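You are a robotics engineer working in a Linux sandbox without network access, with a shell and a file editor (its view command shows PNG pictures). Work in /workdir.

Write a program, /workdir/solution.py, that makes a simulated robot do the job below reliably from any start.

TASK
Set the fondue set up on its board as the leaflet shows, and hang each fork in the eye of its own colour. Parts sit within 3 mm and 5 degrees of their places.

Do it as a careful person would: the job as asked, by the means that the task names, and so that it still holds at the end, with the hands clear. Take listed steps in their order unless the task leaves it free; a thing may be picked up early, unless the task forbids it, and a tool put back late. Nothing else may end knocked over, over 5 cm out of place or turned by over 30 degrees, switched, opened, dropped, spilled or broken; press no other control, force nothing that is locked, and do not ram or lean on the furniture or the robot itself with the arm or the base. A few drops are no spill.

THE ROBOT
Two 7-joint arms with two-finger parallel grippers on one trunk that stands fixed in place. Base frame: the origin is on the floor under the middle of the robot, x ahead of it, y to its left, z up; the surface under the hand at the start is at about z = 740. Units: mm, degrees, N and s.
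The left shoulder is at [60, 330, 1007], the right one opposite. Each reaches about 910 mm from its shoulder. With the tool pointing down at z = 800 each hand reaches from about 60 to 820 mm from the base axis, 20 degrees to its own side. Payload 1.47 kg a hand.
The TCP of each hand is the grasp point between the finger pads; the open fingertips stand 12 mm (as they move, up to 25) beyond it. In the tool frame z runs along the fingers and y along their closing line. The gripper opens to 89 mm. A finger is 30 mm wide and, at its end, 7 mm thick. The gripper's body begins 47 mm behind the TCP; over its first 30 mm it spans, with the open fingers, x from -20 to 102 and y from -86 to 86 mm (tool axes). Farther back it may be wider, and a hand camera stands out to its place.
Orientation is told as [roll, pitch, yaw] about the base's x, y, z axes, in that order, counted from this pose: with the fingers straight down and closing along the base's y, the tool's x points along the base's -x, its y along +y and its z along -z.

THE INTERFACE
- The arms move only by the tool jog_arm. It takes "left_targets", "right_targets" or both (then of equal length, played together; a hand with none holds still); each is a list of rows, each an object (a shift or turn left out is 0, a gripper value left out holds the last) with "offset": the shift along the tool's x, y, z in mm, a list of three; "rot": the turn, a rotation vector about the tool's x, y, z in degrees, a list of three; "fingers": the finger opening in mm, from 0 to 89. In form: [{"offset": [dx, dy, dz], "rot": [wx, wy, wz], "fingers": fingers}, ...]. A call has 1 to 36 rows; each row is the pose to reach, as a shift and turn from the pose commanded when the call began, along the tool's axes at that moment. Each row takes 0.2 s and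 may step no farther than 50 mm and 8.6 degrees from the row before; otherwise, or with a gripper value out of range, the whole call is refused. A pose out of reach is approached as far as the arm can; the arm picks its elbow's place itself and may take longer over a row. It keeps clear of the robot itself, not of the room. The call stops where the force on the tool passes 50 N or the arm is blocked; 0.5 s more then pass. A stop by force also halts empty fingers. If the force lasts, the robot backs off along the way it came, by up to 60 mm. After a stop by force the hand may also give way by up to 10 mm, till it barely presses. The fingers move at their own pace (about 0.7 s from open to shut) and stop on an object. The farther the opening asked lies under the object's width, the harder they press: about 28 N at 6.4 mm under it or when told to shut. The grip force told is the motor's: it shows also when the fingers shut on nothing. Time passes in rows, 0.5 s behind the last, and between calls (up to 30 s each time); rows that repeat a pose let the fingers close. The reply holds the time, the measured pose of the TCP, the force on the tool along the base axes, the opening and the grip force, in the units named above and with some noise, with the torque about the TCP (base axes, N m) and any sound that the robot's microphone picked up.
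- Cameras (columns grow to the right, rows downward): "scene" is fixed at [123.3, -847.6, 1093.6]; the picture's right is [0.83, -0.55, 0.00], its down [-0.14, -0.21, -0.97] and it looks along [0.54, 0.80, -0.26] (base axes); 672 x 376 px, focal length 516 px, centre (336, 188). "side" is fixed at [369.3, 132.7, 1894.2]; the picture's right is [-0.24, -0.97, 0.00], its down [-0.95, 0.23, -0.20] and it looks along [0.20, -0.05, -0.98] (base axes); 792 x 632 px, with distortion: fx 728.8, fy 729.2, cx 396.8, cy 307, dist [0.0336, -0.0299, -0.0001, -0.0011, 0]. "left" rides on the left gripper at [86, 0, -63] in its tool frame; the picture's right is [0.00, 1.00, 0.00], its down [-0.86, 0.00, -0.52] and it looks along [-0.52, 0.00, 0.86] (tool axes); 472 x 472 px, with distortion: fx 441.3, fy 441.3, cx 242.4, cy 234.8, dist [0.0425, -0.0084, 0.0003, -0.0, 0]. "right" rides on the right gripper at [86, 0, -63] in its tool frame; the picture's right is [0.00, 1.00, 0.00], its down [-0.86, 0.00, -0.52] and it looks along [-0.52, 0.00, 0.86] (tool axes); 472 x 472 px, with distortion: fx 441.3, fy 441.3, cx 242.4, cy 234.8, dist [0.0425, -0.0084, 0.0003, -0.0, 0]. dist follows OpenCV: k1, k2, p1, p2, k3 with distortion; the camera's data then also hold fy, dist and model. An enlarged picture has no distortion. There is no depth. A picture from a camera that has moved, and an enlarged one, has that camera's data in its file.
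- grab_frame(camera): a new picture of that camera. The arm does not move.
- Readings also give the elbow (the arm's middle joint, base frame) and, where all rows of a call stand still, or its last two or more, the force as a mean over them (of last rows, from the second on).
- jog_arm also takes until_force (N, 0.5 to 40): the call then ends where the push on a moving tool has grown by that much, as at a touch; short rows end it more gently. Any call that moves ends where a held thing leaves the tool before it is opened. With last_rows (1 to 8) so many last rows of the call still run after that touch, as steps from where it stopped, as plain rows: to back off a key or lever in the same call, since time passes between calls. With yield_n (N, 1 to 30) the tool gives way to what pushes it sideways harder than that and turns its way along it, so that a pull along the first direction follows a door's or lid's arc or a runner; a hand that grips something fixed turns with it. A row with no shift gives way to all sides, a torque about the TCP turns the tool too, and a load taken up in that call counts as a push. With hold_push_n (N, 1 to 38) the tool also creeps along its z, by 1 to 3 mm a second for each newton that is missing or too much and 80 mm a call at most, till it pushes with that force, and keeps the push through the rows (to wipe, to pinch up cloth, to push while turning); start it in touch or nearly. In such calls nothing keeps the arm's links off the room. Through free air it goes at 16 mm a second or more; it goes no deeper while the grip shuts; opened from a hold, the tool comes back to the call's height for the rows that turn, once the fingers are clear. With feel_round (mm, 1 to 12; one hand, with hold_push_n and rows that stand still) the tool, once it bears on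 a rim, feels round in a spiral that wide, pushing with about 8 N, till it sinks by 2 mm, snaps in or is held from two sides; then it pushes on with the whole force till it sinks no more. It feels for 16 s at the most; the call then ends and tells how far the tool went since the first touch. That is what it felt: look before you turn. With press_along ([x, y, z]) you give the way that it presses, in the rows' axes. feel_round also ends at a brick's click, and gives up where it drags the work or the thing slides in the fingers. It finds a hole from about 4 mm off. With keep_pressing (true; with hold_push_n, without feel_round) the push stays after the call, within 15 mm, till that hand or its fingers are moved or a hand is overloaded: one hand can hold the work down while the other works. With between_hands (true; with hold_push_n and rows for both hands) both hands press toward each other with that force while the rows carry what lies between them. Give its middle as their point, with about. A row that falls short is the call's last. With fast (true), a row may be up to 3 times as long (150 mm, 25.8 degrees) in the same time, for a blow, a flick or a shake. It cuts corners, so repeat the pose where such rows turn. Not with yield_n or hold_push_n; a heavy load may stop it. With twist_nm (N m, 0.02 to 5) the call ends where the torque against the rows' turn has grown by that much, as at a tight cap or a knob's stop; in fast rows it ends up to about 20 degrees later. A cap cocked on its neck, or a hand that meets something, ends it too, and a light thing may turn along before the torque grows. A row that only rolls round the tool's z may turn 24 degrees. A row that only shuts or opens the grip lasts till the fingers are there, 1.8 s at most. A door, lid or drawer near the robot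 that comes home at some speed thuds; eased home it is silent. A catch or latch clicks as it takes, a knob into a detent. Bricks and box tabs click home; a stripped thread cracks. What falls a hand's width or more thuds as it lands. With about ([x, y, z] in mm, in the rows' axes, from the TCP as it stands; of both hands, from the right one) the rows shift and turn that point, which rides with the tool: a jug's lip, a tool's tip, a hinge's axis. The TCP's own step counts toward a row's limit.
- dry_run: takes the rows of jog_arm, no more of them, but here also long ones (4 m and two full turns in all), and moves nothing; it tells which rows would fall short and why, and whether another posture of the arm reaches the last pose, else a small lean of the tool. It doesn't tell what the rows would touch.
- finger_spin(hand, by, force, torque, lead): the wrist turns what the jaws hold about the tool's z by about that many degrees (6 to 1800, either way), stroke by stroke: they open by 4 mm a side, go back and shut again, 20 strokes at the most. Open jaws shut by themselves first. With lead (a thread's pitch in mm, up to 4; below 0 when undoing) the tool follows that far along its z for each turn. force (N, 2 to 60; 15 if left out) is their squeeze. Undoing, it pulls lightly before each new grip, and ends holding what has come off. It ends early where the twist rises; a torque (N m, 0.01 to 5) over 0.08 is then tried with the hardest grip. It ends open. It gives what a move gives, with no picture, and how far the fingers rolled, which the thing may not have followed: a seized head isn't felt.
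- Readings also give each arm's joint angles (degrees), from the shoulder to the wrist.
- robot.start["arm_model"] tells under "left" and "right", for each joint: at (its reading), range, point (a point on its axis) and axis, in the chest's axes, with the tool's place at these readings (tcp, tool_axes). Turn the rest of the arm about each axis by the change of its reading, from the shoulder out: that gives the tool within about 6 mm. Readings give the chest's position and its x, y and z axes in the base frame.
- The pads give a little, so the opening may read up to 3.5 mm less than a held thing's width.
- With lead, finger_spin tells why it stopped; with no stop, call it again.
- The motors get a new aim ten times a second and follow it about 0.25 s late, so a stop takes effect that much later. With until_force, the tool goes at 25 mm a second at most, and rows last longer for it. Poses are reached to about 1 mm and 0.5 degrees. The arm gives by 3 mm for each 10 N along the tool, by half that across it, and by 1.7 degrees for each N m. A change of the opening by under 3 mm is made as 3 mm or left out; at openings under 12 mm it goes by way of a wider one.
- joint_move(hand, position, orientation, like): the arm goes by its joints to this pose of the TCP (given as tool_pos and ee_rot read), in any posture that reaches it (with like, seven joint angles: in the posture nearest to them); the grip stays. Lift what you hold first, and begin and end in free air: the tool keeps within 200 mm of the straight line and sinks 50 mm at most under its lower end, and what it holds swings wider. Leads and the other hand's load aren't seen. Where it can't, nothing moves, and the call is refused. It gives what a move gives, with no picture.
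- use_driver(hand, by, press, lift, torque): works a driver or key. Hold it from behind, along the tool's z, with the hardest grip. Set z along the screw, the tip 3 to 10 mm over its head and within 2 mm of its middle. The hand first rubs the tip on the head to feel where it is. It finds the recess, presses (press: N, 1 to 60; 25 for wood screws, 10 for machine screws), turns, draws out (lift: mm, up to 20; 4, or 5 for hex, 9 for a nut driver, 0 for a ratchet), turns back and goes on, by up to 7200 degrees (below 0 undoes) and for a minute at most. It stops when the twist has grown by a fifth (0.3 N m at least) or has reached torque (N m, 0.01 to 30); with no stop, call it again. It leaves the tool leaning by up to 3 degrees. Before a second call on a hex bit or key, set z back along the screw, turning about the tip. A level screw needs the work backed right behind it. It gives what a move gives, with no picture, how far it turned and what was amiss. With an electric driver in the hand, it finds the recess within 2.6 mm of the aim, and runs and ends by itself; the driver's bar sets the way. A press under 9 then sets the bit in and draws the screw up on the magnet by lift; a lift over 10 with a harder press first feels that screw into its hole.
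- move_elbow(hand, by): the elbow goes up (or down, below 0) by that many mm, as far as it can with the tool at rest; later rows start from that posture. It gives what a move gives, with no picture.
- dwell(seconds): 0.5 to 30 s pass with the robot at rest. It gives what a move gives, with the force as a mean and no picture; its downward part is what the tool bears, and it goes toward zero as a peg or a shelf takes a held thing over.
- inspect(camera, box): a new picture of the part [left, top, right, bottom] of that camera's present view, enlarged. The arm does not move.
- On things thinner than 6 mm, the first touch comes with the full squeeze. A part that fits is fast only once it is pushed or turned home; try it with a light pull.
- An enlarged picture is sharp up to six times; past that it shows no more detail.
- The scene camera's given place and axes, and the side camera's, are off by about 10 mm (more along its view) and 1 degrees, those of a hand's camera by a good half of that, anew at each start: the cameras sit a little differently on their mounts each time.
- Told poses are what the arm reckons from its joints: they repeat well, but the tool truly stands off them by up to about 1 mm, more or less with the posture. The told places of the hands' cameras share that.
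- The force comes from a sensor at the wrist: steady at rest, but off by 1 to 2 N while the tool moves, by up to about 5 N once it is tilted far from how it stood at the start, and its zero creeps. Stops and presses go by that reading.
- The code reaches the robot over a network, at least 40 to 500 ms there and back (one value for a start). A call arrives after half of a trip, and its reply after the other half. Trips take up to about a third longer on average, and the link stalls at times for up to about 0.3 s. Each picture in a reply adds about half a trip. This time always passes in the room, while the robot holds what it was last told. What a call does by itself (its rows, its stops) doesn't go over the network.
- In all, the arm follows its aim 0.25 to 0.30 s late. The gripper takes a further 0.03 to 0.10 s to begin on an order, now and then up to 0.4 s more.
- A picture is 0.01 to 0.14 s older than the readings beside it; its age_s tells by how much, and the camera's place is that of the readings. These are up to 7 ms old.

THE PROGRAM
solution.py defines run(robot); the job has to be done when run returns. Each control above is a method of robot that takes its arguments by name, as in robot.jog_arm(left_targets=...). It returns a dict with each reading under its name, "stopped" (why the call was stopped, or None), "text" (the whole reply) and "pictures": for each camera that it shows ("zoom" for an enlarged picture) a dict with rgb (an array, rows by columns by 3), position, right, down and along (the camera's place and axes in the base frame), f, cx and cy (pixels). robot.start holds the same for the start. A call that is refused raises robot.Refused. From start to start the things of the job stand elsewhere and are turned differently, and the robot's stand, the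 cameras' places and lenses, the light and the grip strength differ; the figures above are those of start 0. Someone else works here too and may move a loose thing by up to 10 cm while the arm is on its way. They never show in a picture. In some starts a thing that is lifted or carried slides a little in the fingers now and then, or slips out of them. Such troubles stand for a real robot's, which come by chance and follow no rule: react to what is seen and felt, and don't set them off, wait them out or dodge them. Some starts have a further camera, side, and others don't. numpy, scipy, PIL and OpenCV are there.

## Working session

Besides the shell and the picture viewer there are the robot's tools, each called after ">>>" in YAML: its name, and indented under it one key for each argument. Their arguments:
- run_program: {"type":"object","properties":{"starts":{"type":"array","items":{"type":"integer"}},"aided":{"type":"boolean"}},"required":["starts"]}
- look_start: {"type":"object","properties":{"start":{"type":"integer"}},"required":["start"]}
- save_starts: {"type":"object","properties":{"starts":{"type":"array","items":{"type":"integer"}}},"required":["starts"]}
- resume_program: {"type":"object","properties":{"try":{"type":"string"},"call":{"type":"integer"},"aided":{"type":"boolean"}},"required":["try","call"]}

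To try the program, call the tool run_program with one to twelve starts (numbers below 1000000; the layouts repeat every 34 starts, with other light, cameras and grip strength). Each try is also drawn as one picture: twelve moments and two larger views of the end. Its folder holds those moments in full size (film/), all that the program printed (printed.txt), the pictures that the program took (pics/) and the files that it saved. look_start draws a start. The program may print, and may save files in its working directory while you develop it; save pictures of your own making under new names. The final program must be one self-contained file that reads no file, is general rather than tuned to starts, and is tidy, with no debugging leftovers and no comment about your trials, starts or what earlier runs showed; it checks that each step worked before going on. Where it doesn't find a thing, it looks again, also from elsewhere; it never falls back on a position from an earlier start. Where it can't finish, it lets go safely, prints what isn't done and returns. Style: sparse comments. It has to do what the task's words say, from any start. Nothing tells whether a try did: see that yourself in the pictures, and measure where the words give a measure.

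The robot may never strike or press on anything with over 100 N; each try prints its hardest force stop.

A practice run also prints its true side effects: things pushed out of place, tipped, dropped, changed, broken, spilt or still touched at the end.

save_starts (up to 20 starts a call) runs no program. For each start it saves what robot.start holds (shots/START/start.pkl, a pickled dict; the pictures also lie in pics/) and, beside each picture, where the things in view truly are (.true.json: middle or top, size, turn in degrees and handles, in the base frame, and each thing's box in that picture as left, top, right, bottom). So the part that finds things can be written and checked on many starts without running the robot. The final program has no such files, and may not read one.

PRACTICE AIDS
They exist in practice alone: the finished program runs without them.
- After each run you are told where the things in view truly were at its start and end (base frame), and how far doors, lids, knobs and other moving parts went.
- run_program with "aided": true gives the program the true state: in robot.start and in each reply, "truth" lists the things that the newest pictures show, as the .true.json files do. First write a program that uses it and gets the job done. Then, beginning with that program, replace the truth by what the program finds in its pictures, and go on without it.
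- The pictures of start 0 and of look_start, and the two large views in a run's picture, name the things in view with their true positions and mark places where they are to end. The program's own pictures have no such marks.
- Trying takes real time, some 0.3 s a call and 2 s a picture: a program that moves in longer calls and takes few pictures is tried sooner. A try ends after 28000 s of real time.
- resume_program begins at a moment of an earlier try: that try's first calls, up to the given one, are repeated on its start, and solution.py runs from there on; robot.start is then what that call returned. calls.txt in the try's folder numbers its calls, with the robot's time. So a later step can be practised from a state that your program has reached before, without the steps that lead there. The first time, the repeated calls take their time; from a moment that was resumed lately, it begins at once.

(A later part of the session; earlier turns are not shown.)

```bash
cd /workdir && sed -n 1,340p src/f_job.py
```

```text
# ---------------------------------------------------------------- the job

# Where a camera stands to look over the table: x, y to the hand's own side, tilt of the tool.
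STATIONS = [(480, 440, 33), (600, 430, 48), (600, 100, 48), (480, 100, 33)]
MORE_STATIONS = [(420, 270, 28), (450, 600, 36), (600, 560, 52), (630, 270, 52), (540, 0, 36)]
UNSEEN_ROOM = [prism(shift(650), TABLE + 170, half=(500, 900))]
LOOK_BACK = 70.0


@dataclass
class Finding:
    seen: Sighting
    looks: Shape
    board: np.ndarray
    views: list


class Room:
    """What is known of the table, and the looking that keeps it true."""

    def __init__(self, robot):
        readings = dict(robot.start)
        self.hands = left, right = Hand(robot, readings, "left"), Hand(robot, readings, "right")
        left.other, right.other = right, left
        self.parked, self.things = set(), []
        self.board = self.leaflet = None
        self.brink = 0.0  # x of the table's front edge
        self.surveyed = self.board_in_doubt = False

    def pose_of(self, thing):
        return thing.pose if thing.sits is None else self.board @ thing.sits

    def fixtures(self):
        board, behind = self.board, self.leaflet @ shift(250)
        return [prism(board @ shift(-100), TABLE + BOARD_TOP, half=(155, 85)), prism(board, TABLE + EYE_TOP, 47),
                prism(behind, TABLE + 265, half=(250, 210), lean=LEAFLET_LEAN),
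                *[prism(board @ shift(*at), TABLE + 38, 11) for at in SOCKETS]]

    def obstacles(self, but=None):
        if self.leaflet is None:
            return UNSEEN_ROOM
        obstacles = self.fixtures() + ([] if self.surveyed else [prism(shift(650), TABLE + 90, half=(500, 900))])
        for thing in self.things:
            obstacles += thing.holder
            if thing is not but and self.pose_of(thing) is not None:
                bears = thing.sits is not None and thing.kind.radius > 10
                obstacles += thing.kind.prisms(self.pose_of(thing), 10 if bears else 0)
        return obstacles

    def placed(self, board):
        return [(thing.kind.shape, board @ thing.sits) for thing in self.things if thing.sits is not None]

    def scene(self):
        """The edges of the board and of all that is in place on it."""
        scene = BOARD_EDGES
        for shape, pose in self.placed(np.eye(4)):
            scene = scene.joined(shape, pose)
        return scene

    def go(self, plan, load=np.zeros((0, 4))):
        if plan is None:
            raise OutOfReach("no arm gets there")
        self.park(plan.hand.other)
        self.parked.discard(plan.hand)
        plan.hand.travel(plan.posture, self.obstacles(), load, self.brink)

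    def park(self, hand):
        if hand not in self.parked:
            pose = shift(330, hand.side * 560, 1080) @ pointing(hand.side * 20, 10)
            plan = choose([(0, hand, None, [pose, pose])], [1], 89, self.obstacles())
            if plan is None:
                raise Setback(f"the {hand.name} hand has no place to wait")
            hand.travel(plan.posture, self.obstacles())
            self.parked.add(hand)

    def view_from(self, options):
        """A picture from the best of the options (cost, hand, pose)."""
        plan = choose([(cost, hand, pose, [pose, pose]) for cost, hand, pose in options], [1], 89, self.obstacles())
        self.go(plan)
        if plan.hand.opening < 80:
            plan.hand.fingers(89)
        plan.hand.move(plan.choice)
        return plan.hand.look()

    def view_of(self, target, distance, hands=None, bearing=0, tilt=33):
        return self.view_from([
            (0.12 * abs(swing - bearing) + 0.35 * abs(lean - tilt) + 30 * (1 - near) + 4 * (hand in self.parked), hand,
             viewpoint(target, pointing(hand.bearing(frame(target)) + swing, lean), near * distance))
            for hand in hands or self.hands for swing in range(-75, 76, 15)
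            for lean in (10, 22, 33, 45, 58) for near in (1, 0.85)])

    def station_views(self, stations):
        for hand in sorted(self.hands, key=lambda hand: hand in self.parked):
            for x, y, tilt in stations:
                poses = [shift(x - back, hand.side * y, 1180) @ pointing(0, tilt) @ frame(-CAMERA[:3, 3])
                         for back in (0, 30, 60)]
                with suppress(OutOfReach):
                    yield self.view_from([(8 * i, hand, pose) for i, pose in enumerate(poses)])

    def views_round(self, hints):
        for distance, hint in itertools.product((300, 420), hints):
            with suppress(OutOfReach):
                yield self.view_of((*hint[:2, 3], TABLE + 20), distance)

    def survey(self):
        views = list(self.station_views(STATIONS))
        for hand in self.hands:
            hand.balance = np.median([white_balance(view) for view in views if view.hand is hand], 0)
        self.find_board(views)
        self.find_leaflet(views)
        for hand in sorted(self.hands, key=lambda hand: hand in self.parked):
            self.calibrate(hand)
        self.find_leaflet(views)
        self.brink = table_edge(views)
        self.things = fondue_set(self.board)
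        self.identify(views)
        if any(thing.pose is None for thing in self.things):
            self.identify(views + list(self.station_views(MORE_STATIONS)))
        self.surveyed = True

    def find_board(self, views):
        """Searches the views, and then from elsewhere."""
        further = ([view] for view in self.station_views(MORE_STATIONS[::-1] + STATIONS))
        for batch in itertools.chain([views], further):
            sightings = [seen for view in batch for seen in search(view, BOARD, shift(z=TABLE), 2)]
            best = max(sightings, key=lambda seen: seen.quality, default=None)
            if best and best.quality > 0.55:
                self.board = best.pose
                return
        raise Setback("the board is not to be seen")

    def board_view(self, hands=None, bearing=0, tilt=33):
        return self.view_of(apply(self.board, [(-85, 0, 80)])[0], 310, hands, bearing, tilt)

    def refind_board(self):
        self.find_board([self.board_view()])
        views = [self.board_view(bearing=bearing) for bearing in (-45, 45)]
        board = self.follow_board(views[-1], 12).pose
        self.board = refine(views, BOARD, board, level(BOARD, 3, 1), board @ shift(-100), self.placed(board))
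        self.board_in_doubt = False

    def find_leaflet(self, views):
        pose = shift(self.board[0, 3] + 180, self.board[1, 3], TABLE)
        for span, step in (((160, 330, 24), (10, 15, 4)), ((12, 20, 4), (2, 4, 1))):
            grid = itertools.product(*[np.arange(-s, s + 1, d) for s, d in zip(span, step)])
            sixes = np.array([(x, y, 0, 0, 0, yaw) for x, y, yaw in grid], float)
            pose, _ = best_painted(views, LEAFLET, swings(pose, pose, sixes))
        self.leaflet = pose

    def calibrate(self, hand):
        """Finds how the camera sits on this hand, from several views of the board."""
        for _ in range(4):
            views, poses = [], []
            for bearing, tilt in ((0, 33), (60, 33), (0, 58), (-60, 33), (0, 10)):
                view = self.board_view([hand], bearing, tilt)
                seen = track(view, BOARD, self.board, level(BOARD, 22, 4, 12), (10, 10, 10, 1, 1, 3))
                if seen.edges < 0.5:
                    self.find_board([view])
                    break
                views.append(view)
                poses.append(seen.pose)
            else:
                board, correction, misfit = calibrate(views, BOARD, poses, self.board)
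                if misfit < 1.3:
                    self.board, hand.mount = board, hand.mount @ correction
                    return
        raise Setback(f"the {hand.name} camera's views of the board disagree")

    def follow_board(self, view, span, others=()):
        seen = track(view, self.scene(), self.board, level(BOARD, span, span / 4), level(BOARD, span / 2, span / 8),
                     view.middle, others, 120)
        if seen.edges < 0.36:
            self.board_in_doubt = True
            raise Setback("the board has been moved")
        return seen

    def measure_board(self, view, others):
        """Where a picture shows the board. In the end only its own edges count, as the parts on it have play."""
        board = self.follow_board(view, 6, others).pose
        if offset(board @ inverse(self.board) @ view.middle, view.middle) > 3.5:
            self.board, self.board_in_doubt = board, True
        return refine([view], BOARD, board, level(BOARD, 1, 0.4), view.middle, others + self.placed(board))

    def weighed(self, board, kind):
        """Between what was known of the board and what is seen now; a wide part hides much of it."""
        return between(self.board, board, [0.4 if kind.radius > 60 else 0.8])[0]

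    def taken(self):
        return self.fixtures() + [prism for thing in self.things if self.pose_of(thing) is not None
                                  for prism in thing.kind.prisms(self.pose_of(thing))]

    def oriented(self, views, kind, pose, margin=0.0):
        """The pose; or, of a lying rod, the pose end for end if the pictures show it so."""
        if not (kind.rod and lies(pose)):
            return pose
        pivot, ways = shift(z=kind.centre), []
        for swing in (0, 180):
            poses = np.array([pose @ pivot @ turn("x", swing + angle) @ inverse(pivot) for angle in range(-3, 4)])
            scores = sum(view.edge_score(poses, *view.facing(kind.rod.tail, poses[3], 2), 1.5) for view in views)
            overhangs = kind.axis(poses[3], 2)[:, 0].min() < self.brink - 30
            ways.append((scores.max() - 0.5 * overhangs, poses[scores.argmax()]))
        return ways[1][1] if ways[1][0] > ways[0][0] + margin else pose

    def identify(self, views):
        """Gives each thing that is not yet in sight the best free sighting of its kind, as it is laid out."""
        missing, found = [thing for thing in self.things if thing.pose is None], []
        for kind, view in itertools.product(dict.fromkeys(thing.kind for thing in missing), views):
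            rest, looks = kind.rests[0]
            for seen in search(view, looks, rest, 5 if kind.shape is LEG else 2, self.taken()):
                pose = self.oriented(views, kind, seen.pose)
                found.append((agreement(views, looks, pose).quality, kind, pose, looks))
        for score, kind, pose, looks in sorted(found, key=lambda entry: -entry[0]):
            thing = next((thing for thing in missing if thing.kind is kind and thing.pose is None), None)
            if thing and score > 0.6 and room_gaps(pose[None, :3, 3] + (0, 0, 5), 0, self.taken())[0] > 3:
                self.note(thing, pose, looks, views)

    def note(self, thing, pose, looks, views):
        """Records where a loose thing is, and what it rests on."""
        thing.pose, thing.looks = pose, looks
        if looks is LEG_IN_BLOCK:
            thing.holder = [prism(pose, TABLE + 25, 28)]
        elif thing.kind.hangs and not self.surveyed:
            thing.holder = [rod(*apply(pose, ends), radius, TABLE + top) for ends, radius, top in RACK_PARTS]
        elif looks is RING and pose[2, 3] > TABLE + 6:
            slat, score = best_painted(views, SLAT, np.array([pose @ turn("z", yaw) for yaw in range(0, 180, 3)]))
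            if score > 0.62:
                thing.holder = [prism(slat, TABLE + 12, half=(58, 19))]

    def rests(self, thing):
        return thing.kind.rests + [(shift(z=TABLE + thing.place[2, 3]), thing.kind.shape.bare)]

    def find(self, thing, hints):
        """Looks for a thing until there is no doubt; if doubt remains, the likeliest finding is taken."""
        best = None
        for finding in filter(None, self.findings(thing, hints)):
            if best is None or finding.seen.edges > best.seen.edges:
                best = finding
            if best.seen.edges > thing.kind.sure:
                break
        if best is None:
            raise Setback("it is not to be seen")
        if not self.settle(thing, best.seen.pose, best.board):
            self.note(thing, best.seen.pose, best.looks, best.views)

    def findings(self, thing, hints):
        """Examines the thing's place, what may be it round the hints, and then what may be it all over the table."""
        kind, place, tried = thing.kind, self.board @ thing.place, []
        if any(offset(hint, place) < 110 for hint in hints):
            yield self.examine(thing, [(turned_like(place, hints[-1], kind.period), kind.shape.bare)])
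        for view in itertools.chain(self.views_round(hints), self.station_views(STATIONS + MORE_STATIONS)):
            sightings = [(seen.quality + 0.1 * self.borne(thing, seen.pose), seen.pose, looks)
                         for rest, looks in self.rests(thing) for seen in search(view, looks, rest, 2, self.taken())
                         if seen.edges > 0.37 and self.possible(thing, seen.pose)]
            guesses = [guess for merit, *guess in sorted(sightings, key=lambda entry: -entry[0]) if merit > 0.64]
            for middle in [kind.middle(pose) for pose, _ in guesses[:4]]:
                if all(length(middle - other) > 30 for other in tried):
                    tried.append(middle)
                    here = [guess for guess in guesses if length(kind.middle(guess[0]) - middle) <= 30]
                    with suppress(OutOfReach):
                        yield self.examine(thing, here, [view])

    def examine(self, thing, guesses, earlier=()):
        """Looks from two sides at guesses (pose, looks) for one spot; gives a finding if the thing may be there."""
        pose, looks = guesses[0]
        kind, board = thing.kind, self.board
        target, distance = kind.middle(pose), 230 + 0.5 * kind.sweep
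        first = self.view_of(target, distance, None, -45, 58)
        views = [*earlier, first, self.view_of(target, distance, [first.hand], 45, 58)]
        if offset(pose, board @ thing.place) < 40:
            board = self.measure_board(views[-1], [(looks, pose)])
            others = [(looks, pose)] + self.placed(board)
            board = at_height(refine(views[-2:], BOARD, board, (3, 3, 3, 0, 0, 0.5), frame(target), others), TABLE)
        others, bare = [(self.scene(), board)], kind.shape.bare
        free = locate(views, looks, pose, kind.centre, 35 if earlier else 6, others)
        roughs = [free] + [guess[0] for guess in guesses]
        fits = [(1, *fit) for rough in roughs for fit in self.at_rest(views, thing, rough, others)]
        if self.borne(thing, free) and not any(alike(fit[1], free, kind.centre, 6, 2.5) for fit in fits):
            fits.append((0.8 if kind.rod else 0.9, free, replace(looks.bare, contrast=1)))
        fits = [(weight * sum(view.evidence(bare, fit, others) for view in views),
                 agreement(views, own if own.contrast < 1 else own.bare, fit, others), own)
                for weight, fit, own in fits if self.possible(thing, fit)]
        fits = [fit for fit in fits if fit[1].edges > 0.8 * kind.sure and fit[1].quality > 0.6]
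        if not fits:
            return None
        _, seen, looks = max(fits, key=lambda fit: fit[0])
        return Finding(replace(seen, pose=self.oriented(views, kind, kind.unrolled(seen.pose))), looks, board, views)

    def at_rest(self, views, thing, rough, others):
        """(pose, looks) for each usual way of lying that is near the rough pose."""
        kind, place = thing.kind, self.board @ thing.place
        for rest, looks in self.rests(thing):
            pose = standing(*(rough @ shift(z=kind.centre))[:2, 3], 0, yaw_of(kind.unrolled(rough))) @ rest
            sunk = offset(pose, place) < 10 and 1 < place[2, 3] - pose[2, 3] < 10
            if alike(pose, rough, kind.centre, 6, 12) and not sunk:
                pose = track(views[-1], looks, pose, level(looks, 4, 2), level(looks, 2, 2), others=others).pose
                yield refine(views, looks, pose, level(looks, 2, 2), frame(kind.middle(pose)), others), looks

    def borne(self, thing, pose):
        """Whether the thing could rest so: not in the table, and not in the air."""
        kind = thing.kind
        axis, girth = kind.axis(pose, 12), (2 if kind.hangs else kind.radius) * np.sin(np.radians(lean_of(pose)))
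        heights = axis[:, 2] - girth - TABLE
        propped = room_gaps(axis, kind.radius, self.obstacles(but=thing)).min() < 8
        return heights.min() > -4 - girth / 2 and (propped or (heights.max() < 12 if kind.rod else heights.min() < 5))

    def possible(self, thing, pose):
        """Whether the pose is over the table, and not that of another thing, a fixture or a picture on the leaflet."""
        kind, (board, tree, *others) = thing.kind, self.fixtures()
        middle, axis = kind.middle(pose), kind.axis(pose, 12)
        loose = [other for other in self.things if other is not thing and other.sits is None and other.pose is not None]
        others += [prism for other in loose for prism in other.kind.prisms(other.pose)]
        if (middle[0] < self.brink - 25 or room_gaps(axis + (0, 0, 5), 0, [board]).min() <= 0
                or room_gaps(middle[None], min(9, kind.radius - 6), others)[0] <= 0
                or (not kind.rod and room_gaps(middle[None] * (1, 1, 0), 5, [tree])[0] <= 0)):
            return False
        return not any(other.kind is kind and length(kind.middle(self.board @ other.sits) - middle) < 10
                       for other in self.things if other.sits is not None)

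    def confirm(self, view, thing, span):
        """Measures a loose thing anew."""
        looks, others = thing.looks, [(self.scene(), self.board)]
        seen = track(view, looks, thing.pose, level(looks, span, span / 2), level(looks, 3, 2), others=others)
        if seen.edges < 0.4 or seen.paint < 0.5 or self.oriented([view], thing.kind, seen.pose, 0.15) is not seen.pose:
            raise Setback("it is not as it was")
        self.note(thing, seen.pose, looks, [view])

    def verify(self, view, thing, pose):
        """Whether one picture leaves no doubt that the thing sits in its place, near this pose."""
        looks = thing.kind.shape.bare
        board = self.weighed(self.measure_board(view, [(looks, pose)]), thing.kind)
        others = [(self.scene(), board)]
        seen = track(view, looks, pose, level(looks, 3, 4), level(looks, 2, 2), others=others)
        free = track(view, looks, seen.pose, (8, 8, 6, 0, 0, 0), (4, 4, 4, 5, 5, 3), others=others)
        return seen.edges > max(0.5, free.edges - 0.06) and seen.paint > 0.45 and self.settle(thing, seen.pose, board)

    def settle(self, thing, pose, board):
        """Records that the thing sits in its place, if this pose is near enough to that."""
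        distance, angle = apart(turned_like(board @ thing.place, pose, thing.kind.period), pose)
```

```bash
cd /workdir && sed -n 340,700p src/f_job.py; cat dev/hook.py; cat dev/y10.py dev/y9.py dev/y8.py
```

```text
        distance, angle = apart(turned_like(board @ thing.place, pose, thing.kind.period), pose)
        if distance < 2.6 and angle < (2.5 if thing.placings < 3 else 4):
            thing.sits = inverse(board) @ pose
        return thing.sits is not None


def alike(a, b, centre, distance, angle):
    """Whether two poses have nearly the same axis, and the same point at this height on it."""
    relative = inverse(a @ shift(z=centre)) @ b @ shift(z=centre)
    return length(relative[:3, 3]) < distance and lean_of(relative) < angle


def swung(view, kind, pose, merit):
    """The best fit of a held rod that has swung between the pads; the pose has its upper end about right."""
    end = frame(kind.axis(pose, 2)[1], view.tool[:3, :3])
    poses = swings(end, pose, np.outer(np.arange(-18, 18, 0.5), (0, 0, 0, 0, 1, 0)))
    return refine([view], kind.shape, max(poses, key=merit), (3, 1, 3, 0.4, 2, 0.4), end)


def turned_like(place, pose, period):
    """The place, in that one of its equal turns that is nearest to the pose."""
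    swing = yaw_of(pose) - yaw_of(place)
    return place @ turn("z", swing - wrap(swing, period) if period else swing)


def carry_way(start, goal, radius, obstacles, brink):
    """A point to go by, and the least height at which a disc passes over everything."""
    widened, ways = np.array(obstacles) + (0, 0, 0, 0, 0, radius, 0, 0), []
    for back in (0, 70, 140):
        via = (start + goal)[:3, 3] / 2
        via[0] = max(via[0] - back, brink + 100)
        line = np.vstack([segment(start[:3, 3], via, 12), segment(via, goal[:3, 3], 12)])
        heights = np.arange(start[2, 3] + 50, TABLE + 330, 10)
        gaps = [room_gaps(np.c_[line[:, :2], np.full(len(line), z)], 0, widened).min() for z in heights]
        height = next((z for z, gap in zip(heights, gaps) if gap > 25), heights[-1])
        ways.append((height + back / 3, via, height))
    return min(ways, key=lambda way: way[0])[1:]


class Job(Room):
    """Puts the things in their places."""

    def pick_keys(self, thing, grip):
        tool = thing.pose @ grip.pose
        return [thing.kind.viewpoint(thing.pose, tool), tool @ shift(z=-LOOK_BACK), tool]

    def leave_keys(self, thing, goal, tool):
        return [tool, tool @ shift(z=-45), thing.kind.viewpoint(goal, tool)]

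    def usable(self, thing, grips):
        """(cost, hand, grip) for the grips that keep the fingers off the table; what has failed costs more."""
        return [(grip.cost + 3 * (hand in self.parked)
                 + sum(5 + 15 * (failed is grip) for other, failed in thing.misses if other is hand), hand, grip)
                for hand in self.hands for grip in grips if grip.clears(thing.pose)]

    def plan_direct(self, thing):
        if not lies(thing.pose):
            return self.plan_carry(thing, self.board @ thing.place, thing.kind.period, thing.kind.grips)
        return self.plan_lift(thing) if thing.kind.rod else None

    def plan_carry(self, thing, goal, period, grips):
        """One of the grips, and a way to the goal; this may be turned about the vertical by whole periods."""
        kind, start, obstacles = thing.kind, thing.pose, self.obstacles(but=thing)
        hang, sweep = kind.depth(start), max(kind.sweep, lies(start) * np.abs(kind.extent).max())
        via, height = carry_way(shift(z=-hang) @ start, goal, sweep, obstacles, self.brink)
        top = max(height + max(hang, kind.depth(goal)), goal[2, 3] + 90 + hang / 2)
        height, options = height + hang, []

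        def posed(at, z, spin):
            return frame((*at, z), (turn("z", yaw_of(start) + spin - yaw_of(goal)) @ goal)[:3, :3])

        for cost, hand, grip in self.usable(thing, grips):
            tool, natural = start @ grip.pose, hand.bearing(goal) - hand.bearing(start)
            swing = abs(wrap(yaw_of(tool) + 180 - hand.bearing(tool)))
            if (swing > 100 and lean_of(tool) < 165 and lean_of(start) < 5) or not grip.clears(goal):
                continue
            first, pick = wrap(yaw_of(goal) - yaw_of(start), period) if period else natural, self.pick_keys(thing, grip)
            for spin in [first + n * (period or 30) for n in range(-2, 3) if abs(first + n * period) < 280]:
                end = posed(goal[:2, 3], goal[2, 3], spin)
                way = [at_height(start, height), posed(via[:2], top, spin / 2), at_height(end, top)]
                keys = pick + [pose @ grip.pose for pose in way] + self.leave_keys(thing, end, end @ grip.pose)
                options.append((cost + 0.04 * swing + 0.03 * abs(spin - natural), hand, (grip, way, end), keys))
        return choose(options, [2, 3, 2, 5, 5, 4, 2, 2], grips[0].opening, obstacles)

    def plan_lift(self, thing):
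        """A grip on a lying rod, for a hand that can also stand it in its place."""
        grips, options = thing.kind.rod.end_grips, []
        for (cost, hand, grip), outwards in itertools.product(self.usable(thing, grips), (0, -70, 90)):
            raised = shift(*spot(hand.bearing(thing.pose), outwards), 170) @ thing.pose
            way = [shift(z=50) @ thing.pose, raised]
            keys = self.pick_keys(thing, grip) + [pose @ grip.pose for pose in way]
            risk = max(0, self.brink + 90 - raised[0, 3]) / 5 + abs(outwards) / 40
            options.append((cost + risk, hand, (grip, way, None), keys))
        while options:
            plan = choose(options, [2, 3, 2, 4], grips[0].opening, self.obstacles(but=thing))
            if plan is None or self.plan_stand(plan.hand, thing, plan.choice[0]):
                return plan
            options = [option for option in options if option[1] is not plan.hand]
        return None

    def plan_stand(self, hand, thing, grip):
        """A side from which to bring the thing, upright, over its place."""
        place, obstacles, options = self.board @ thing.place, self.obstacles(but=thing), []
        for swing in range(-105, 106, 15):
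            goal = standing(*place[:3, 3], hand.bearing(place) + swing + 180)
            above = shift(z=thing.kind.engage + 10) @ goal
            before = above @ shift(120, 0, 30)
            tips = segment(*[apply(pose, [(0, 0, thing.kind.extent[0])])[0] for pose in (before, above)], 20)
            if room_gaps(tips, 0, obstacles).min() > 8:
                keys = [before @ grip.pose, above @ grip.pose] + self.leave_keys(thing, goal, goal @ grip.pose)
                options.append((0.1 * abs(swing), hand, None, keys))
        return choose(options, [3, 5, 2, 2], grip.opening, obstacles)

    def free_spots(self, thing, lean):
        """Some poses on the table, with this lean, that are clear of everything; the handiest come first."""
        kind, obstacles, spots = thing.kind, self.obstacles(but=thing), []
        for x, y in itertools.product(range(400, 700, 30), range(-540, 541, 30)):
            goal = shift(x, y, TABLE + kind.depth(turn("y", lean))) @ turn("y", -lean)
            free = room_gaps(kind.axis(goal, 8) * (1, 1, 0), kind.sweep, obstacles).min()
            if free > (40 if lean else 25) and x > self.brink + 100:
                spots.append((np.hypot(x - 530, abs(y) - 330) + 0.3 * offset(goal, thing.pose), goal))
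        return [goal for _, goal in sorted(spots, key=lambda entry: entry[0])[:32:4]]

    def plan_stopover(self, thing):
        """A way to a spot from which the thing can go on. A tipped part is righted as far as a hand can turn it."""
        kind, start, lean = thing.kind, thing.pose, lean_of(thing.pose)
        families, stages = [kind.grips], [(0, 0, 0)]
        if kind.rod and (kind.hangs or lean > 8):
            families, stages = kind.lying_grips, [(90, 360, roll) for roll in (0, 45, -45, 90, -90)[:1 + 4 * (lean < 70)]]
        elif lies(start):
            families = kind.lying_grips
            stages = [(to, 90, 0) for to in (0, 20, 40, 90) if 45 < lean - to < 112] + [(lean, 360, 0)]
        for to, period, roll in stages:
            thing.pose = start @ turn("z", roll)
            for goal in self.free_spots(thing, to):
                plans = [self.plan_carry(thing, goal, period, grips) for grips in families]
                plan = max(filter(None, plans), key=lambda plan: plan.score, default=None)
                if plan and ((to and not kind.rod) or self.plan_direct(replace(thing, pose=plan.choice[2], misses=[]))):
                    return plan
        raise Setback("no hand can take it to its place")

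    def pick(self, plan, thing):
        """Takes the thing; gives its pose in the tool's frame."""
        hand, grip, planned = plan.hand, plan.choice[0], thing.pose
        thing.misses.append((hand, grip))
        self.go(plan)
        hand.width = grip.width
        hand.fingers(grip.opening)
        for step, span in enumerate((12, 5)):
            hand.move(self.pick_keys(thing, grip)[step])
            self.confirm(hand.look(), thing, span)
        if offset(thing.pose, planned) > 9:
            raise Setback("it has been moved")
        tool = thing.pose @ grip.pose
        hand.move(tool @ shift(z=-42))
        if hand.feel(tool, 5, 4) and apart(hand.pose, tool)[0] > 6:
            raise Setback(f"the fingers met something {apart(hand.pose, tool)[0]:.0f} mm short of it")
        hand.fingers(0)
        if not hand.holds:
            raise Setback(f"the fingers closed to {hand.gap:.0f} mm")
        thing.misses.pop()
        held = inverse(hand.pose) @ thing.pose
        return shift(y=inverse(grip.pose)[1, 3] - held[1, 3]) @ held

    def measure_held(self, view, kind, held):
        """Where the held thing is; it may have slid between the pads."""
        shape, pads = kind.shape.bare, view.tool @ shift(z=16)
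        span, spread = (2, 1.5, 2, 0, 0, 0), np.array([1, 1, 1, 0.4, 1.2, 0.4])
        if kind.period:  # pinched at its rim, it droops and swings
            span, spread = (0, 0, 2, 4, 0, 6), np.array([0.5, 1, 1, 2.5, 1.2, 3])
        firm = track(view, shape, view.tool @ held, span, spread, pads, lever=50).pose
        spread = np.maximum(spread, (3, 0, 3, 0, 3, 0))
        slid = track(view, shape, firm, (13, 0, 13, 0, 14, 0), spread, pads, lever=50).pose
        if kind.rod:
            slid = swung(view, kind, slid, lambda pose: view.evidence(shape, pose))
        doubt = 0.07 * len(view.outline(shape, firm)[0])
        return slid if view.evidence(shape, slid) > view.evidence(shape, firm) + doubt else firm

    def measure_fork(self, view, kind, held):
        """The handle's end shows where a held fork is, but only an enlarged picture of the rest how it leans."""
        pads, spread = view.tool @ shift(z=16), (3, 1, 3, 0.4, 1, 0.4)
        squared = held @ turn("z", yaw_of(inverse(held)))  # two flats of the handle lie on the pads
        pose = track(view, FORK_END, view.tool @ squared, (13, 1.5, 13, 0, 0, 0), spread, pads).pose
        ends = view.project(kind.axis(pose, 2))
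        half = np.ptp(ends, axis=0).max() / 2 + 52
        middle = np.clip(ends.mean(0) - (0, 8), half, view.size - half)
        close = view.hand.look(np.r_[middle - half, middle + half].astype(int).tolist())
        pose = track(close, FORK_END, pose, (1, 0.5, 1, 0, 0, 0), spread, pads).pose
        ray, merit = unit(kind.axis(pose, 2)[1] - close.camera[:3, 3]), partial(close.evidence, FORK_BODY, step=0.35, par=0.1)
        fits = [swung(close, kind, shift(*depth * ray) @ pose, merit) for depth in range(-9, 10, 3)]
        pose = max(fits, key=lambda fit: close.evidence(kind.shape, fit) + merit(fit))
        if merit(pose) < 32 or judge(close, FORK_END, pose).edges < 0.3:
            raise Setback("it cannot be made out between the pads")
        return close, pose

    def sight(self, hand, thing, held, board=None):
        """Measures the held thing, in the tool's frame, and the board with one look."""
        kind, view = thing.kind, hand.look()
        close, pose = self.measure_fork(view, kind, held) if kind.hangs else (view, self.measure_held(view, kind, held))
        seen = inverse(view.tool) @ pose
        others = [(kind.shape, pose)]
        if board is None:
            return seen, self.measure_board(view, others)
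        span, spread = level(BOARD, 2 * kind.hangs, 0), level(BOARD, 0.5, 0.1)
        return seen, track(close, BOARD_EDGES, board, span, spread, close.middle, others + self.placed(board)).pose

    def lower(self, hand, kind, tool):
        """Goes down until the thing bears, and past a catch; gives how far above the tool's pose it ends."""
        for force in (kind.weight + 3, kind.weight + 8):
            stages = [(kind.engage - 25, 1.5), (8, 5)] * (kind.engage > 40) + [(-5 - force, 1.5)]
            if not any(hand.feel(shift(z=height) @ tool, force, pace)
                       for height, pace in stages if tool[2, 3] + height < hand.aim[2, 3]):
                self.board_in_doubt = True
                raise Setback("nothing bears it in its place")
            if not hand.holds:
                raise Setback("it slipped out")
            high = hand.pose[2, 3] - tool[2, 3]
            if not 2.2 < high < min(kind.engage + 1, 100):
                break
        return high

    def deliver(self, hand, thing, held):
        """Brings the held thing from above its place into it; gives its pose."""
        kind = thing.kind
        snug = min(max(kind.engage / 2, kind.engage - 7), 15)
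        held, board = self.sight(hand, thing, held)
        for attempt in range(3):
            for again in (True, False):
                goal = turned_like(self.weighed(board, kind) @ thing.place, hand.pose @ held, kind.period)
                hand.move(shift(z=kind.engage + 10) @ goal @ inverse(held), pace=25)
                if again:
                    held, board = self.sight(hand, thing, held, board)
                    hand.aim = hand.pose
            miss = goal @ shift(*spot(120 * attempt, min(attempt, 1)))
            if self.lower(hand, kind, miss @ inverse(held)) <= snug:
                return goal
            hand.move(at_height(hand.aim, (goal @ inverse(held))[2, 3] + kind.engage + 10), pace=15)
        self.board_in_doubt = True
        raise Setback("it does not go in")

    def let_go(self, hand, thing, pose):
        hand.fingers(hand.width + 10)
        hand.move(*self.leave_keys(thing, pose, hand.aim)[1:])

    def transfer(self, thing):
        """One try at bringing a loose thing into its place, or to a spot from which that can be done."""
        kind, direct = thing.kind, self.plan_direct(thing)
        plan = direct or self.plan_stopover(thing)
        hand, (grip, way, end), planned = plan.hand, plan.choice, thing.pose
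        held = self.pick(plan, thing)
        origin, thing.pose, lifted = thing.pose, None, None
        way = [origin @ inverse(planned) @ way[0]] + way[1:]
        load = np.c_[kind.axis(held, 7), np.full(7, 14)]
        try:
            hand.move(*[pose @ inverse(held) for pose in way], pace=25)
            if not direct:
                self.set_down(hand, thing, end, held)
                return self.find(thing, [end])
            if lies(origin):
                lifted = Plan(hand, None, hand.posture)
                self.go(self.plan_stand(hand, thing, grip), load)
            goal = self.deliver(hand, thing, held)
        except Setback:
            if hand.holds:
                clear = max(way[-1][2, 3], TABLE + thing.place[2, 3] + kind.engage + 30) - (hand.aim @ held)[2, 3]
                hand.move(shift(z=max(0, clear)) @ hand.aim, pace=25)
                if lifted:
                    self.go(lifted, load)
                hand.move(*[pose @ inverse(held) for pose in way[-2::-1]], pace=25)
                self.set_down(hand, thing, origin, held)
            raise
        self.let_go(hand, thing, goal)
        thing.placings += 1
        if kind.shape is POT or not self.verify(hand.look(), thing, goal):
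            self.find(thing, [goal])

    def set_down(self, hand, thing, pose, held):
        tool = pose @ inverse(held)
        hand.move(shift(z=35) @ tool, pace=25)
        hand.feel(shift(z=-14 - thing.kind.weight) @ tool, thing.kind.weight + 3)
        self.let_go(hand, thing, pose)

    def withdraw(self, hand):
        """Puts down whatever the fingers are shut on, and rises into free air."""
        if hand.opening == 0:
            if hand.gap > 3:
                hand.feel(at_height(hand.aim, TABLE + 25), 6, 5)
            hand.fingers(hand.gap + 11)
        for back in (0, 50):
            with suppress(Setback):
                pose = hand.aim @ shift(z=-back)
                return hand.move(pose, at_height(pose, max(pose[2, 3], TABLE + 250)), pace=25)

    def fit(self, thing):
        """Brings the thing into its place, with several tries; gives what is amiss, or None."""
        hints, trouble = [], None
        for _ in range(14):
            try:
                if self.board_in_doubt:
                    self.refind_board()
                if self.pose_of(thing) is None:
                    self.find(thing, hints)
                if thing.sits is None:
                    hints, trouble = [thing.pose], "it sits badly"
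                    self.transfer(thing)
                if thing.sits is not None:
                    return None
            except Setback as setback:
                trouble, thing.pose = setback, None
                for hand in set(self.hands) - self.parked:
                    hints = [hand.pose] + hints[-1:]
                    self.withdraw(hand)
        return trouble

    def work(self):
        self.survey()
        for thing in self.things:
            trouble = self.fit(thing)
            if trouble:
                print(f"The {thing.name} is not in place: {trouble}")
                if not thing.kind.hangs:
                    return


def run(robot):
    job = Job(robot)
    try:
        job.work()
    except Setback as setback:
        print("Stopped:", setback)
    for hand in sorted(job.hands, key=lambda hand: hand in job.parked):
        with suppress(Setback):
            job.park(hand)
    undone = [thing.name for thing in job.things if thing.sits is None] if job.things else ["everything"]
    print("Not done: " + ", ".join(undone) if undone else "The fondue set is up.")


# ---- dev logging
import pickle as _pk, time as _time, traceback as _tb
np.set_printoptions(precision=1,suppress=True,linewidth=190)
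class _Log:
    def __init__(s, r): s.r=r; s.start=r.start; s.Refused=r.Refused; s.log=[]; s.last=dict(r.start); s.truth=r.start.get('truth') or []; s.tag='survey'; s.n=0; s.hand='left'; s.p0=0; s.f=open('out.txt','w')
    def say(s,*a,loud=False):
        t=' '.join(str(x) for x in a); print('[%d %.0fs]'%(s.n,s.last['time_s']),t,file=s.f,flush=True)
        if loud: print('[%d]'%s.n,t[:150])
    def __getattr__(s, n):
        def f(**k):
            s.n+=1
            o=getattr(s.r,n)(**k)
            s.last.update({a:b for a,b in o.items() if a not in('pictures','truth')})
            if o.get('truth') is not None: s.truth=o['truth']
            for c,p in (o.get('pictures') or {}).items():
                s.log.append(dict(tag=s.tag,call=s.n,hand=k.get('camera'),pic={a:b for a,b in p.items() if a!='rgb'},read={a:b for a,b in s.last.items() if a not in('pictures','truth','text','arm_model')},truth=o.get('truth'),extra=dict(EXTRA)))
            if o.get('stopped') and 'changed by as much' not in o['stopped']: s.say('   [stopped]',o['stopped'][:75] if 'left the tool' not in o['stopped'] else 'left the tool','moved',(np.array(o[s.hand+'_tool_pos'])-s.p0).round(),'gap',o[s.hand+'_finger_gap'],loud=True)
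            t=o.get('text') or ''
            if 'sound' in t or 'hear' in t: s.say('   [sound]',[l for l in t.split('\n') if 'sound' in l or 'hear' in l])
            return o
        return f
EXTRA={}; _R=None; _S=[]; _J=None
_TN={'snuffer':'burner snuffer','pot':'fondue pot'}
def _tp(t):
    c=np.array(t['centre']); z=t['foot_top_z'][0]; n=t['name']
    if n=='stove ring': return standing(c[0],c[1],c[2]-4,t['yaw'])@shift(0,-9.7)
    if n=='fondue pot': return standing(c[0],c[1],z,t['yaw']-90)@shift(-30)
    if 'fork' in n: return shift(*c) if t['foot_top_z'][1]-z>100 else standing(*c,t['yaw']+90)@shift(-57.5)
    if 'board' in n: return standing(c[0],c[1],z,t['yaw'])@shift(100)
    return standing(c[0],c[1],z,0)
def _err(name,pose):
    n=_TN.get(name,'stove leg' if 'leg' in name else name.replace(' fork',' fondue fork')); T=[_tp(t) for t in _R.truth if t['name']==n]
    if not T or pose is None: return ''
    T=min(T,key=lambda T:offset(T,pose)); return 'err%s'%(pose-T)[:3,3]
_track=track
def track(*a,**k): s=_track(*a,**k); _S.append(s); return s
def _sc(): t=' '.join('%.2f/%.2f'%(s.edges,s.paint) for s in _S[-6:]); _S.clear(); return t
def _wrap(cls,name,after=None,before=None):
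    old=getattr(cls,name)
    def f(self,*a,**k):
        if before: before(self,*a,**k)
        try: r=old(self,*a,**k)
        except Setback as e:
            if not hasattr(e,'told'): e.told=1; _R.say('  SETBACK',_R.tag,'in',name+':',str(e)[:45] if 'left the tool' not in str(e) else 'slip',_sc(),loud=True)
            raise
        if after: after(self,r,*a,**k)
        return r
    setattr(cls,name,f)
def _tag(t,**ex): _R.tag=t; EXTRA.clear(); EXTRA.update(ex,mounts={h.name:(h.mount,h.balance) for h in _J.hands},board=_J.board,leaflet=_J.leaflet,things={t.name:(t.pose,t.sits) for t in _J.things})
def _nm(t): return t.name.replace(' ','_')
_wrap(Room,'calibrate',lambda s,r,h:_R.say('mount',h.name,as_six(h.mount),_err('fondue board',s.board),_sc()),lambda s,h:_tag('board'))
_wrap(Room,'find_board',lambda s,r,v:_R.say('board found',s.board[:3,3],'%.1f'%yaw_of(s.board),_err('fondue board',s.board),_sc()))
_wrap(Room,'survey',lambda s,r:_R.say('brink','[np.float64(%.1f)'%s.brink,'leaflet',s.leaflet[:2,3],'missing',[t.name for t in s.things if t.pose is None],_sc()[:0]))
_wrap(Room,'find',lambda s,r,t,h:_R.say('  found',t.name,_rel(s,t),_err(t.name,s.pose_of(t)),_sc()[:0],loud=t.sits is None),lambda s,t,h:_tag('find '+_nm(t)))
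_wrap(Room,'confirm',lambda s,r,v,t,sp:_R.say('  confirm',_sc(),_err(t.name,t.pose)))
_wrap(Room,'verify',lambda s,r,v,t,p:_R.say('  verify',t.name,r,_sc(),t.sits is not None and (t.sits-t.place)[:3,3],_err(t.name,s.pose_of(t)),loud=False))
def _rel(s,t):
    p=s.pose_of(t)
    if p is None: return ''
    return '%s rel %s lean %.1f yaw %.1f'%('sits' if t.sits is not None else 'loose',(inverse(s.board@t.place)@p)[:3,3],lean_of(p),wrap(yaw_of(p)-yaw_of(s.board@t.place),t.kind.period or 360))
_wrap(Room,'examine',lambda s,r,t,g,e=():(_R.say('  examine',t.name,len(g),t.kind.middle(g[0][0]).round(),r and 'e%.2f p%.2f lean %.0f %s'%(r.seen.edges,r.seen.paint,lean_of(r.seen.pose),_err(t.name,r.seen.pose)),_sc()[:0]),_tag('find '+_nm(t))),lambda s,t,g,e=():_tag('examine '+_nm(t),pose=g[0][0],n_earlier=len(e)))
_wrap(Job,'pick',lambda s,r,p,t:(_R.say('  picked gap',p.hand.gap,'force',_R.last[p.hand.name+'_finger_force']),setattr(_R,'hand',p.hand.name),setattr(_R,'p0',p.hand.pose[:3,3])),lambda s,p,t:(_tag('look '+_nm(t),grip=p.choice[0].pose),_R.say(t.name,p.hand.name,'tilt %.0f margin %.0f'%(180-lean_of(t.pose@p.choice[0].pose),p.margin))))
_wrap(Job,'sight',lambda s,r,h,t,held,b=None:_R.say('  sight',_sc(),'held moved',as_six(inverse(held)@r[0]),'SLID' if length(as_six(inverse(held)@r[0]))>4 else '','board',(r[1]@t.place-s.board@t.place)[:2,3],'%.1f'%wrap(yaw_of(r[1])-yaw_of(s.board)),_err('fondue board',r[1])),lambda s,h,t,held,b=None:_tag(('sight ' if b is None else 'hover ')+_nm(t),held=held))
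_wrap(Job,'lower',lambda s,r,h,k,tool:_R.say('  lower' if r<6 else '  lower %s HIGH'%_R.tag,'%.1f'%r,_R.last[h.name+'_contact_force'],loud=r>=6))
_wrap(Job,'let_go',None,lambda s,h,t,p:_tag('after '+_nm(t),pose=p))
_wrap(Job,'set_down',lambda s,r,h,t,p,held:_R.say('  set down',t.name,p[:3,3],'lean %.0f'%lean_of(p),loud=True))
for _n in ('transfer','deliver','withdraw','refind_board'): _wrap(Job,_n)
PRESET=0; UPTO=99
_fs=fondue_set
def fondue_set(b):
    T=_fs(b)
    for t in T[:PRESET]: t.sits=t.place
    return T[:UPTO]
_id=Room.identify
def _idn(s,v):
    keep=s.things; pre=[t for t in keep if t.sits is not None]
    for t in pre: t.pose=s.board@t.sits
    _id(s,v)
Room.identify=_idn
ALWAYS=False
if ALWAYS:
    _v=Room.verify
    def _vv(s,v,t,p):
        _v(s,v,t,p); t.sits=None; return False
    Room.verify=_vv
_init=Job.__init__
def _i(s,r):
    global _J; _init(s,r); _J=s
Job.__init__=_i
_run=run
def run(robot):
    global _R; _R=_Log(robot)
    try: _run(_R)
    finally:
        import resource; _pk.dump(_R.log,open('log.pkl','wb')); print('rss',resource.getrusage(0).ru_maxrss//1000,'time %.0f'%_R.last['time_s'])
from y9 import *
import copy
def tips(y=44.5,z=9.9,top=12.6,x2=-12.6):
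    return Shape(lines=[l for s in (1,-1) for l in (((-10,s*y,z),(12.5,s*y,z)),((top,s*48,12.4),(top,s*52.5,12.4)),((x2,s*y,z-2),(x2-.9,s*y,z-12)))])
def seen(v,S):
    v=copy.copy(v); v.gap,v.maps=400,{}
    s=track(v,S,v.tool,(9,9,13,0,0,0),(4,4,4,0,0,0)); return s.edges,(inverse(v.tool)@s.pose)[:3,3],s.share,v,s.pose
if __name__=='__main__':
  D=pickle.load(open('cal.pkl','rb')); S=tips(); A=[]; ims=[]
  for d in D[::2]:
    R=[seen(mkv(d,l),S) for l in d['S'][:4]]; P=np.array([r[1] for r in R]); A.append(np.median(P,0))
    print(d['r'],d['hand'][0],'f%.0f'%R[0][3].focus,np.median(P,0),'sd',P.std(0),np.array([r[0] for r in R]),'%.2f'%R[0][2])
    if len(ims)<3: ims.append(draw(R[1][3],S,R[1][4],3,gamma=.6)[3*310:])
  print(np.mean(A,0),np.std(A,0)); cv2.imwrite('m.png',np.vstack(ims))
from w1 import *
def mkv(d,l,h=None):
    if h is None: h=FH(l['hand']); h.mount=d['mount']; h.balance=d['balance']
    r=l['read']; h.gap=r[h.name+'_finger_gap']; h.pose=frame(r[h.name+'_tool_pos']); v=View(l['pic'],h); v.l=l; return v
if __name__=='__main__':
  D=pickle.load(open('cal.pkl','rb'))
  # mean picture on the plane z=12.4 of the tool, through each calibration
  xs,ys=np.arange(30,-32,-.125),np.arange(-72,72,.125); G=np.stack([*np.meshgrid(xs,ys,indexing='ij'),np.full((len(xs),len(ys)),12.4)],-1); acc=[]
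  for d in D:
    v=mkv(d,d['S'][1]); im=sample(v.rgb,v.project(apply(v.tool,G.reshape(-1,3))).reshape(*G.shape[:2],2),cv2.INTER_CUBIC); acc.append(im)
  print(set(l['read'][l['hand']+'_finger_gap'] for d in D for l in d['S']))
  ims=[np.median(acc,0),acc[3]]; out=[]
  for im in ims:
    im=(np.clip(im,0,1)[...,::-1]**.5*255).astype(np.uint8).copy()
    for y in range(-70,71,10): c=int((y+72)*8); cv2.line(im,(c,0),(c,12),(0,0,255)); cv2.putText(im,str(y),(c,24),0,.4,(0,0,255))
    for x in range(-30,31,10): c=int((30-x)*8); cv2.line(im,(560,c),(590,c),(0,0,255)); cv2.putText(im,str(x),(592,c),0,.4,(0,0,255))
    out.append(im)
  cv2.imwrite('m.png',np.vstack(out))
from w1 import *
D=[]
for r in sorted(glob.glob('/workdir/runs/01[4-8]*')+glob.glob('/workdir/runs/023*')):
    if not os.path.exists(r+'/log.pkl'): continue
    L=load(r)
    if not L or 'mounts' not in L[-1]['extra'] or r.endswith('50'): continue
    for n,(m,b) in L[-1]['extra']['mounts'].items():
        S=[dict(l,extra=None) for l in L if l['hand']==n and l['tag'] in('board','survey')]
        D.append(dict(r=r[-11:],hand=n,mount=m,balance=b,S=S))
pickle.dump(D,open('cal.pkl','wb')); print(len(D))
```

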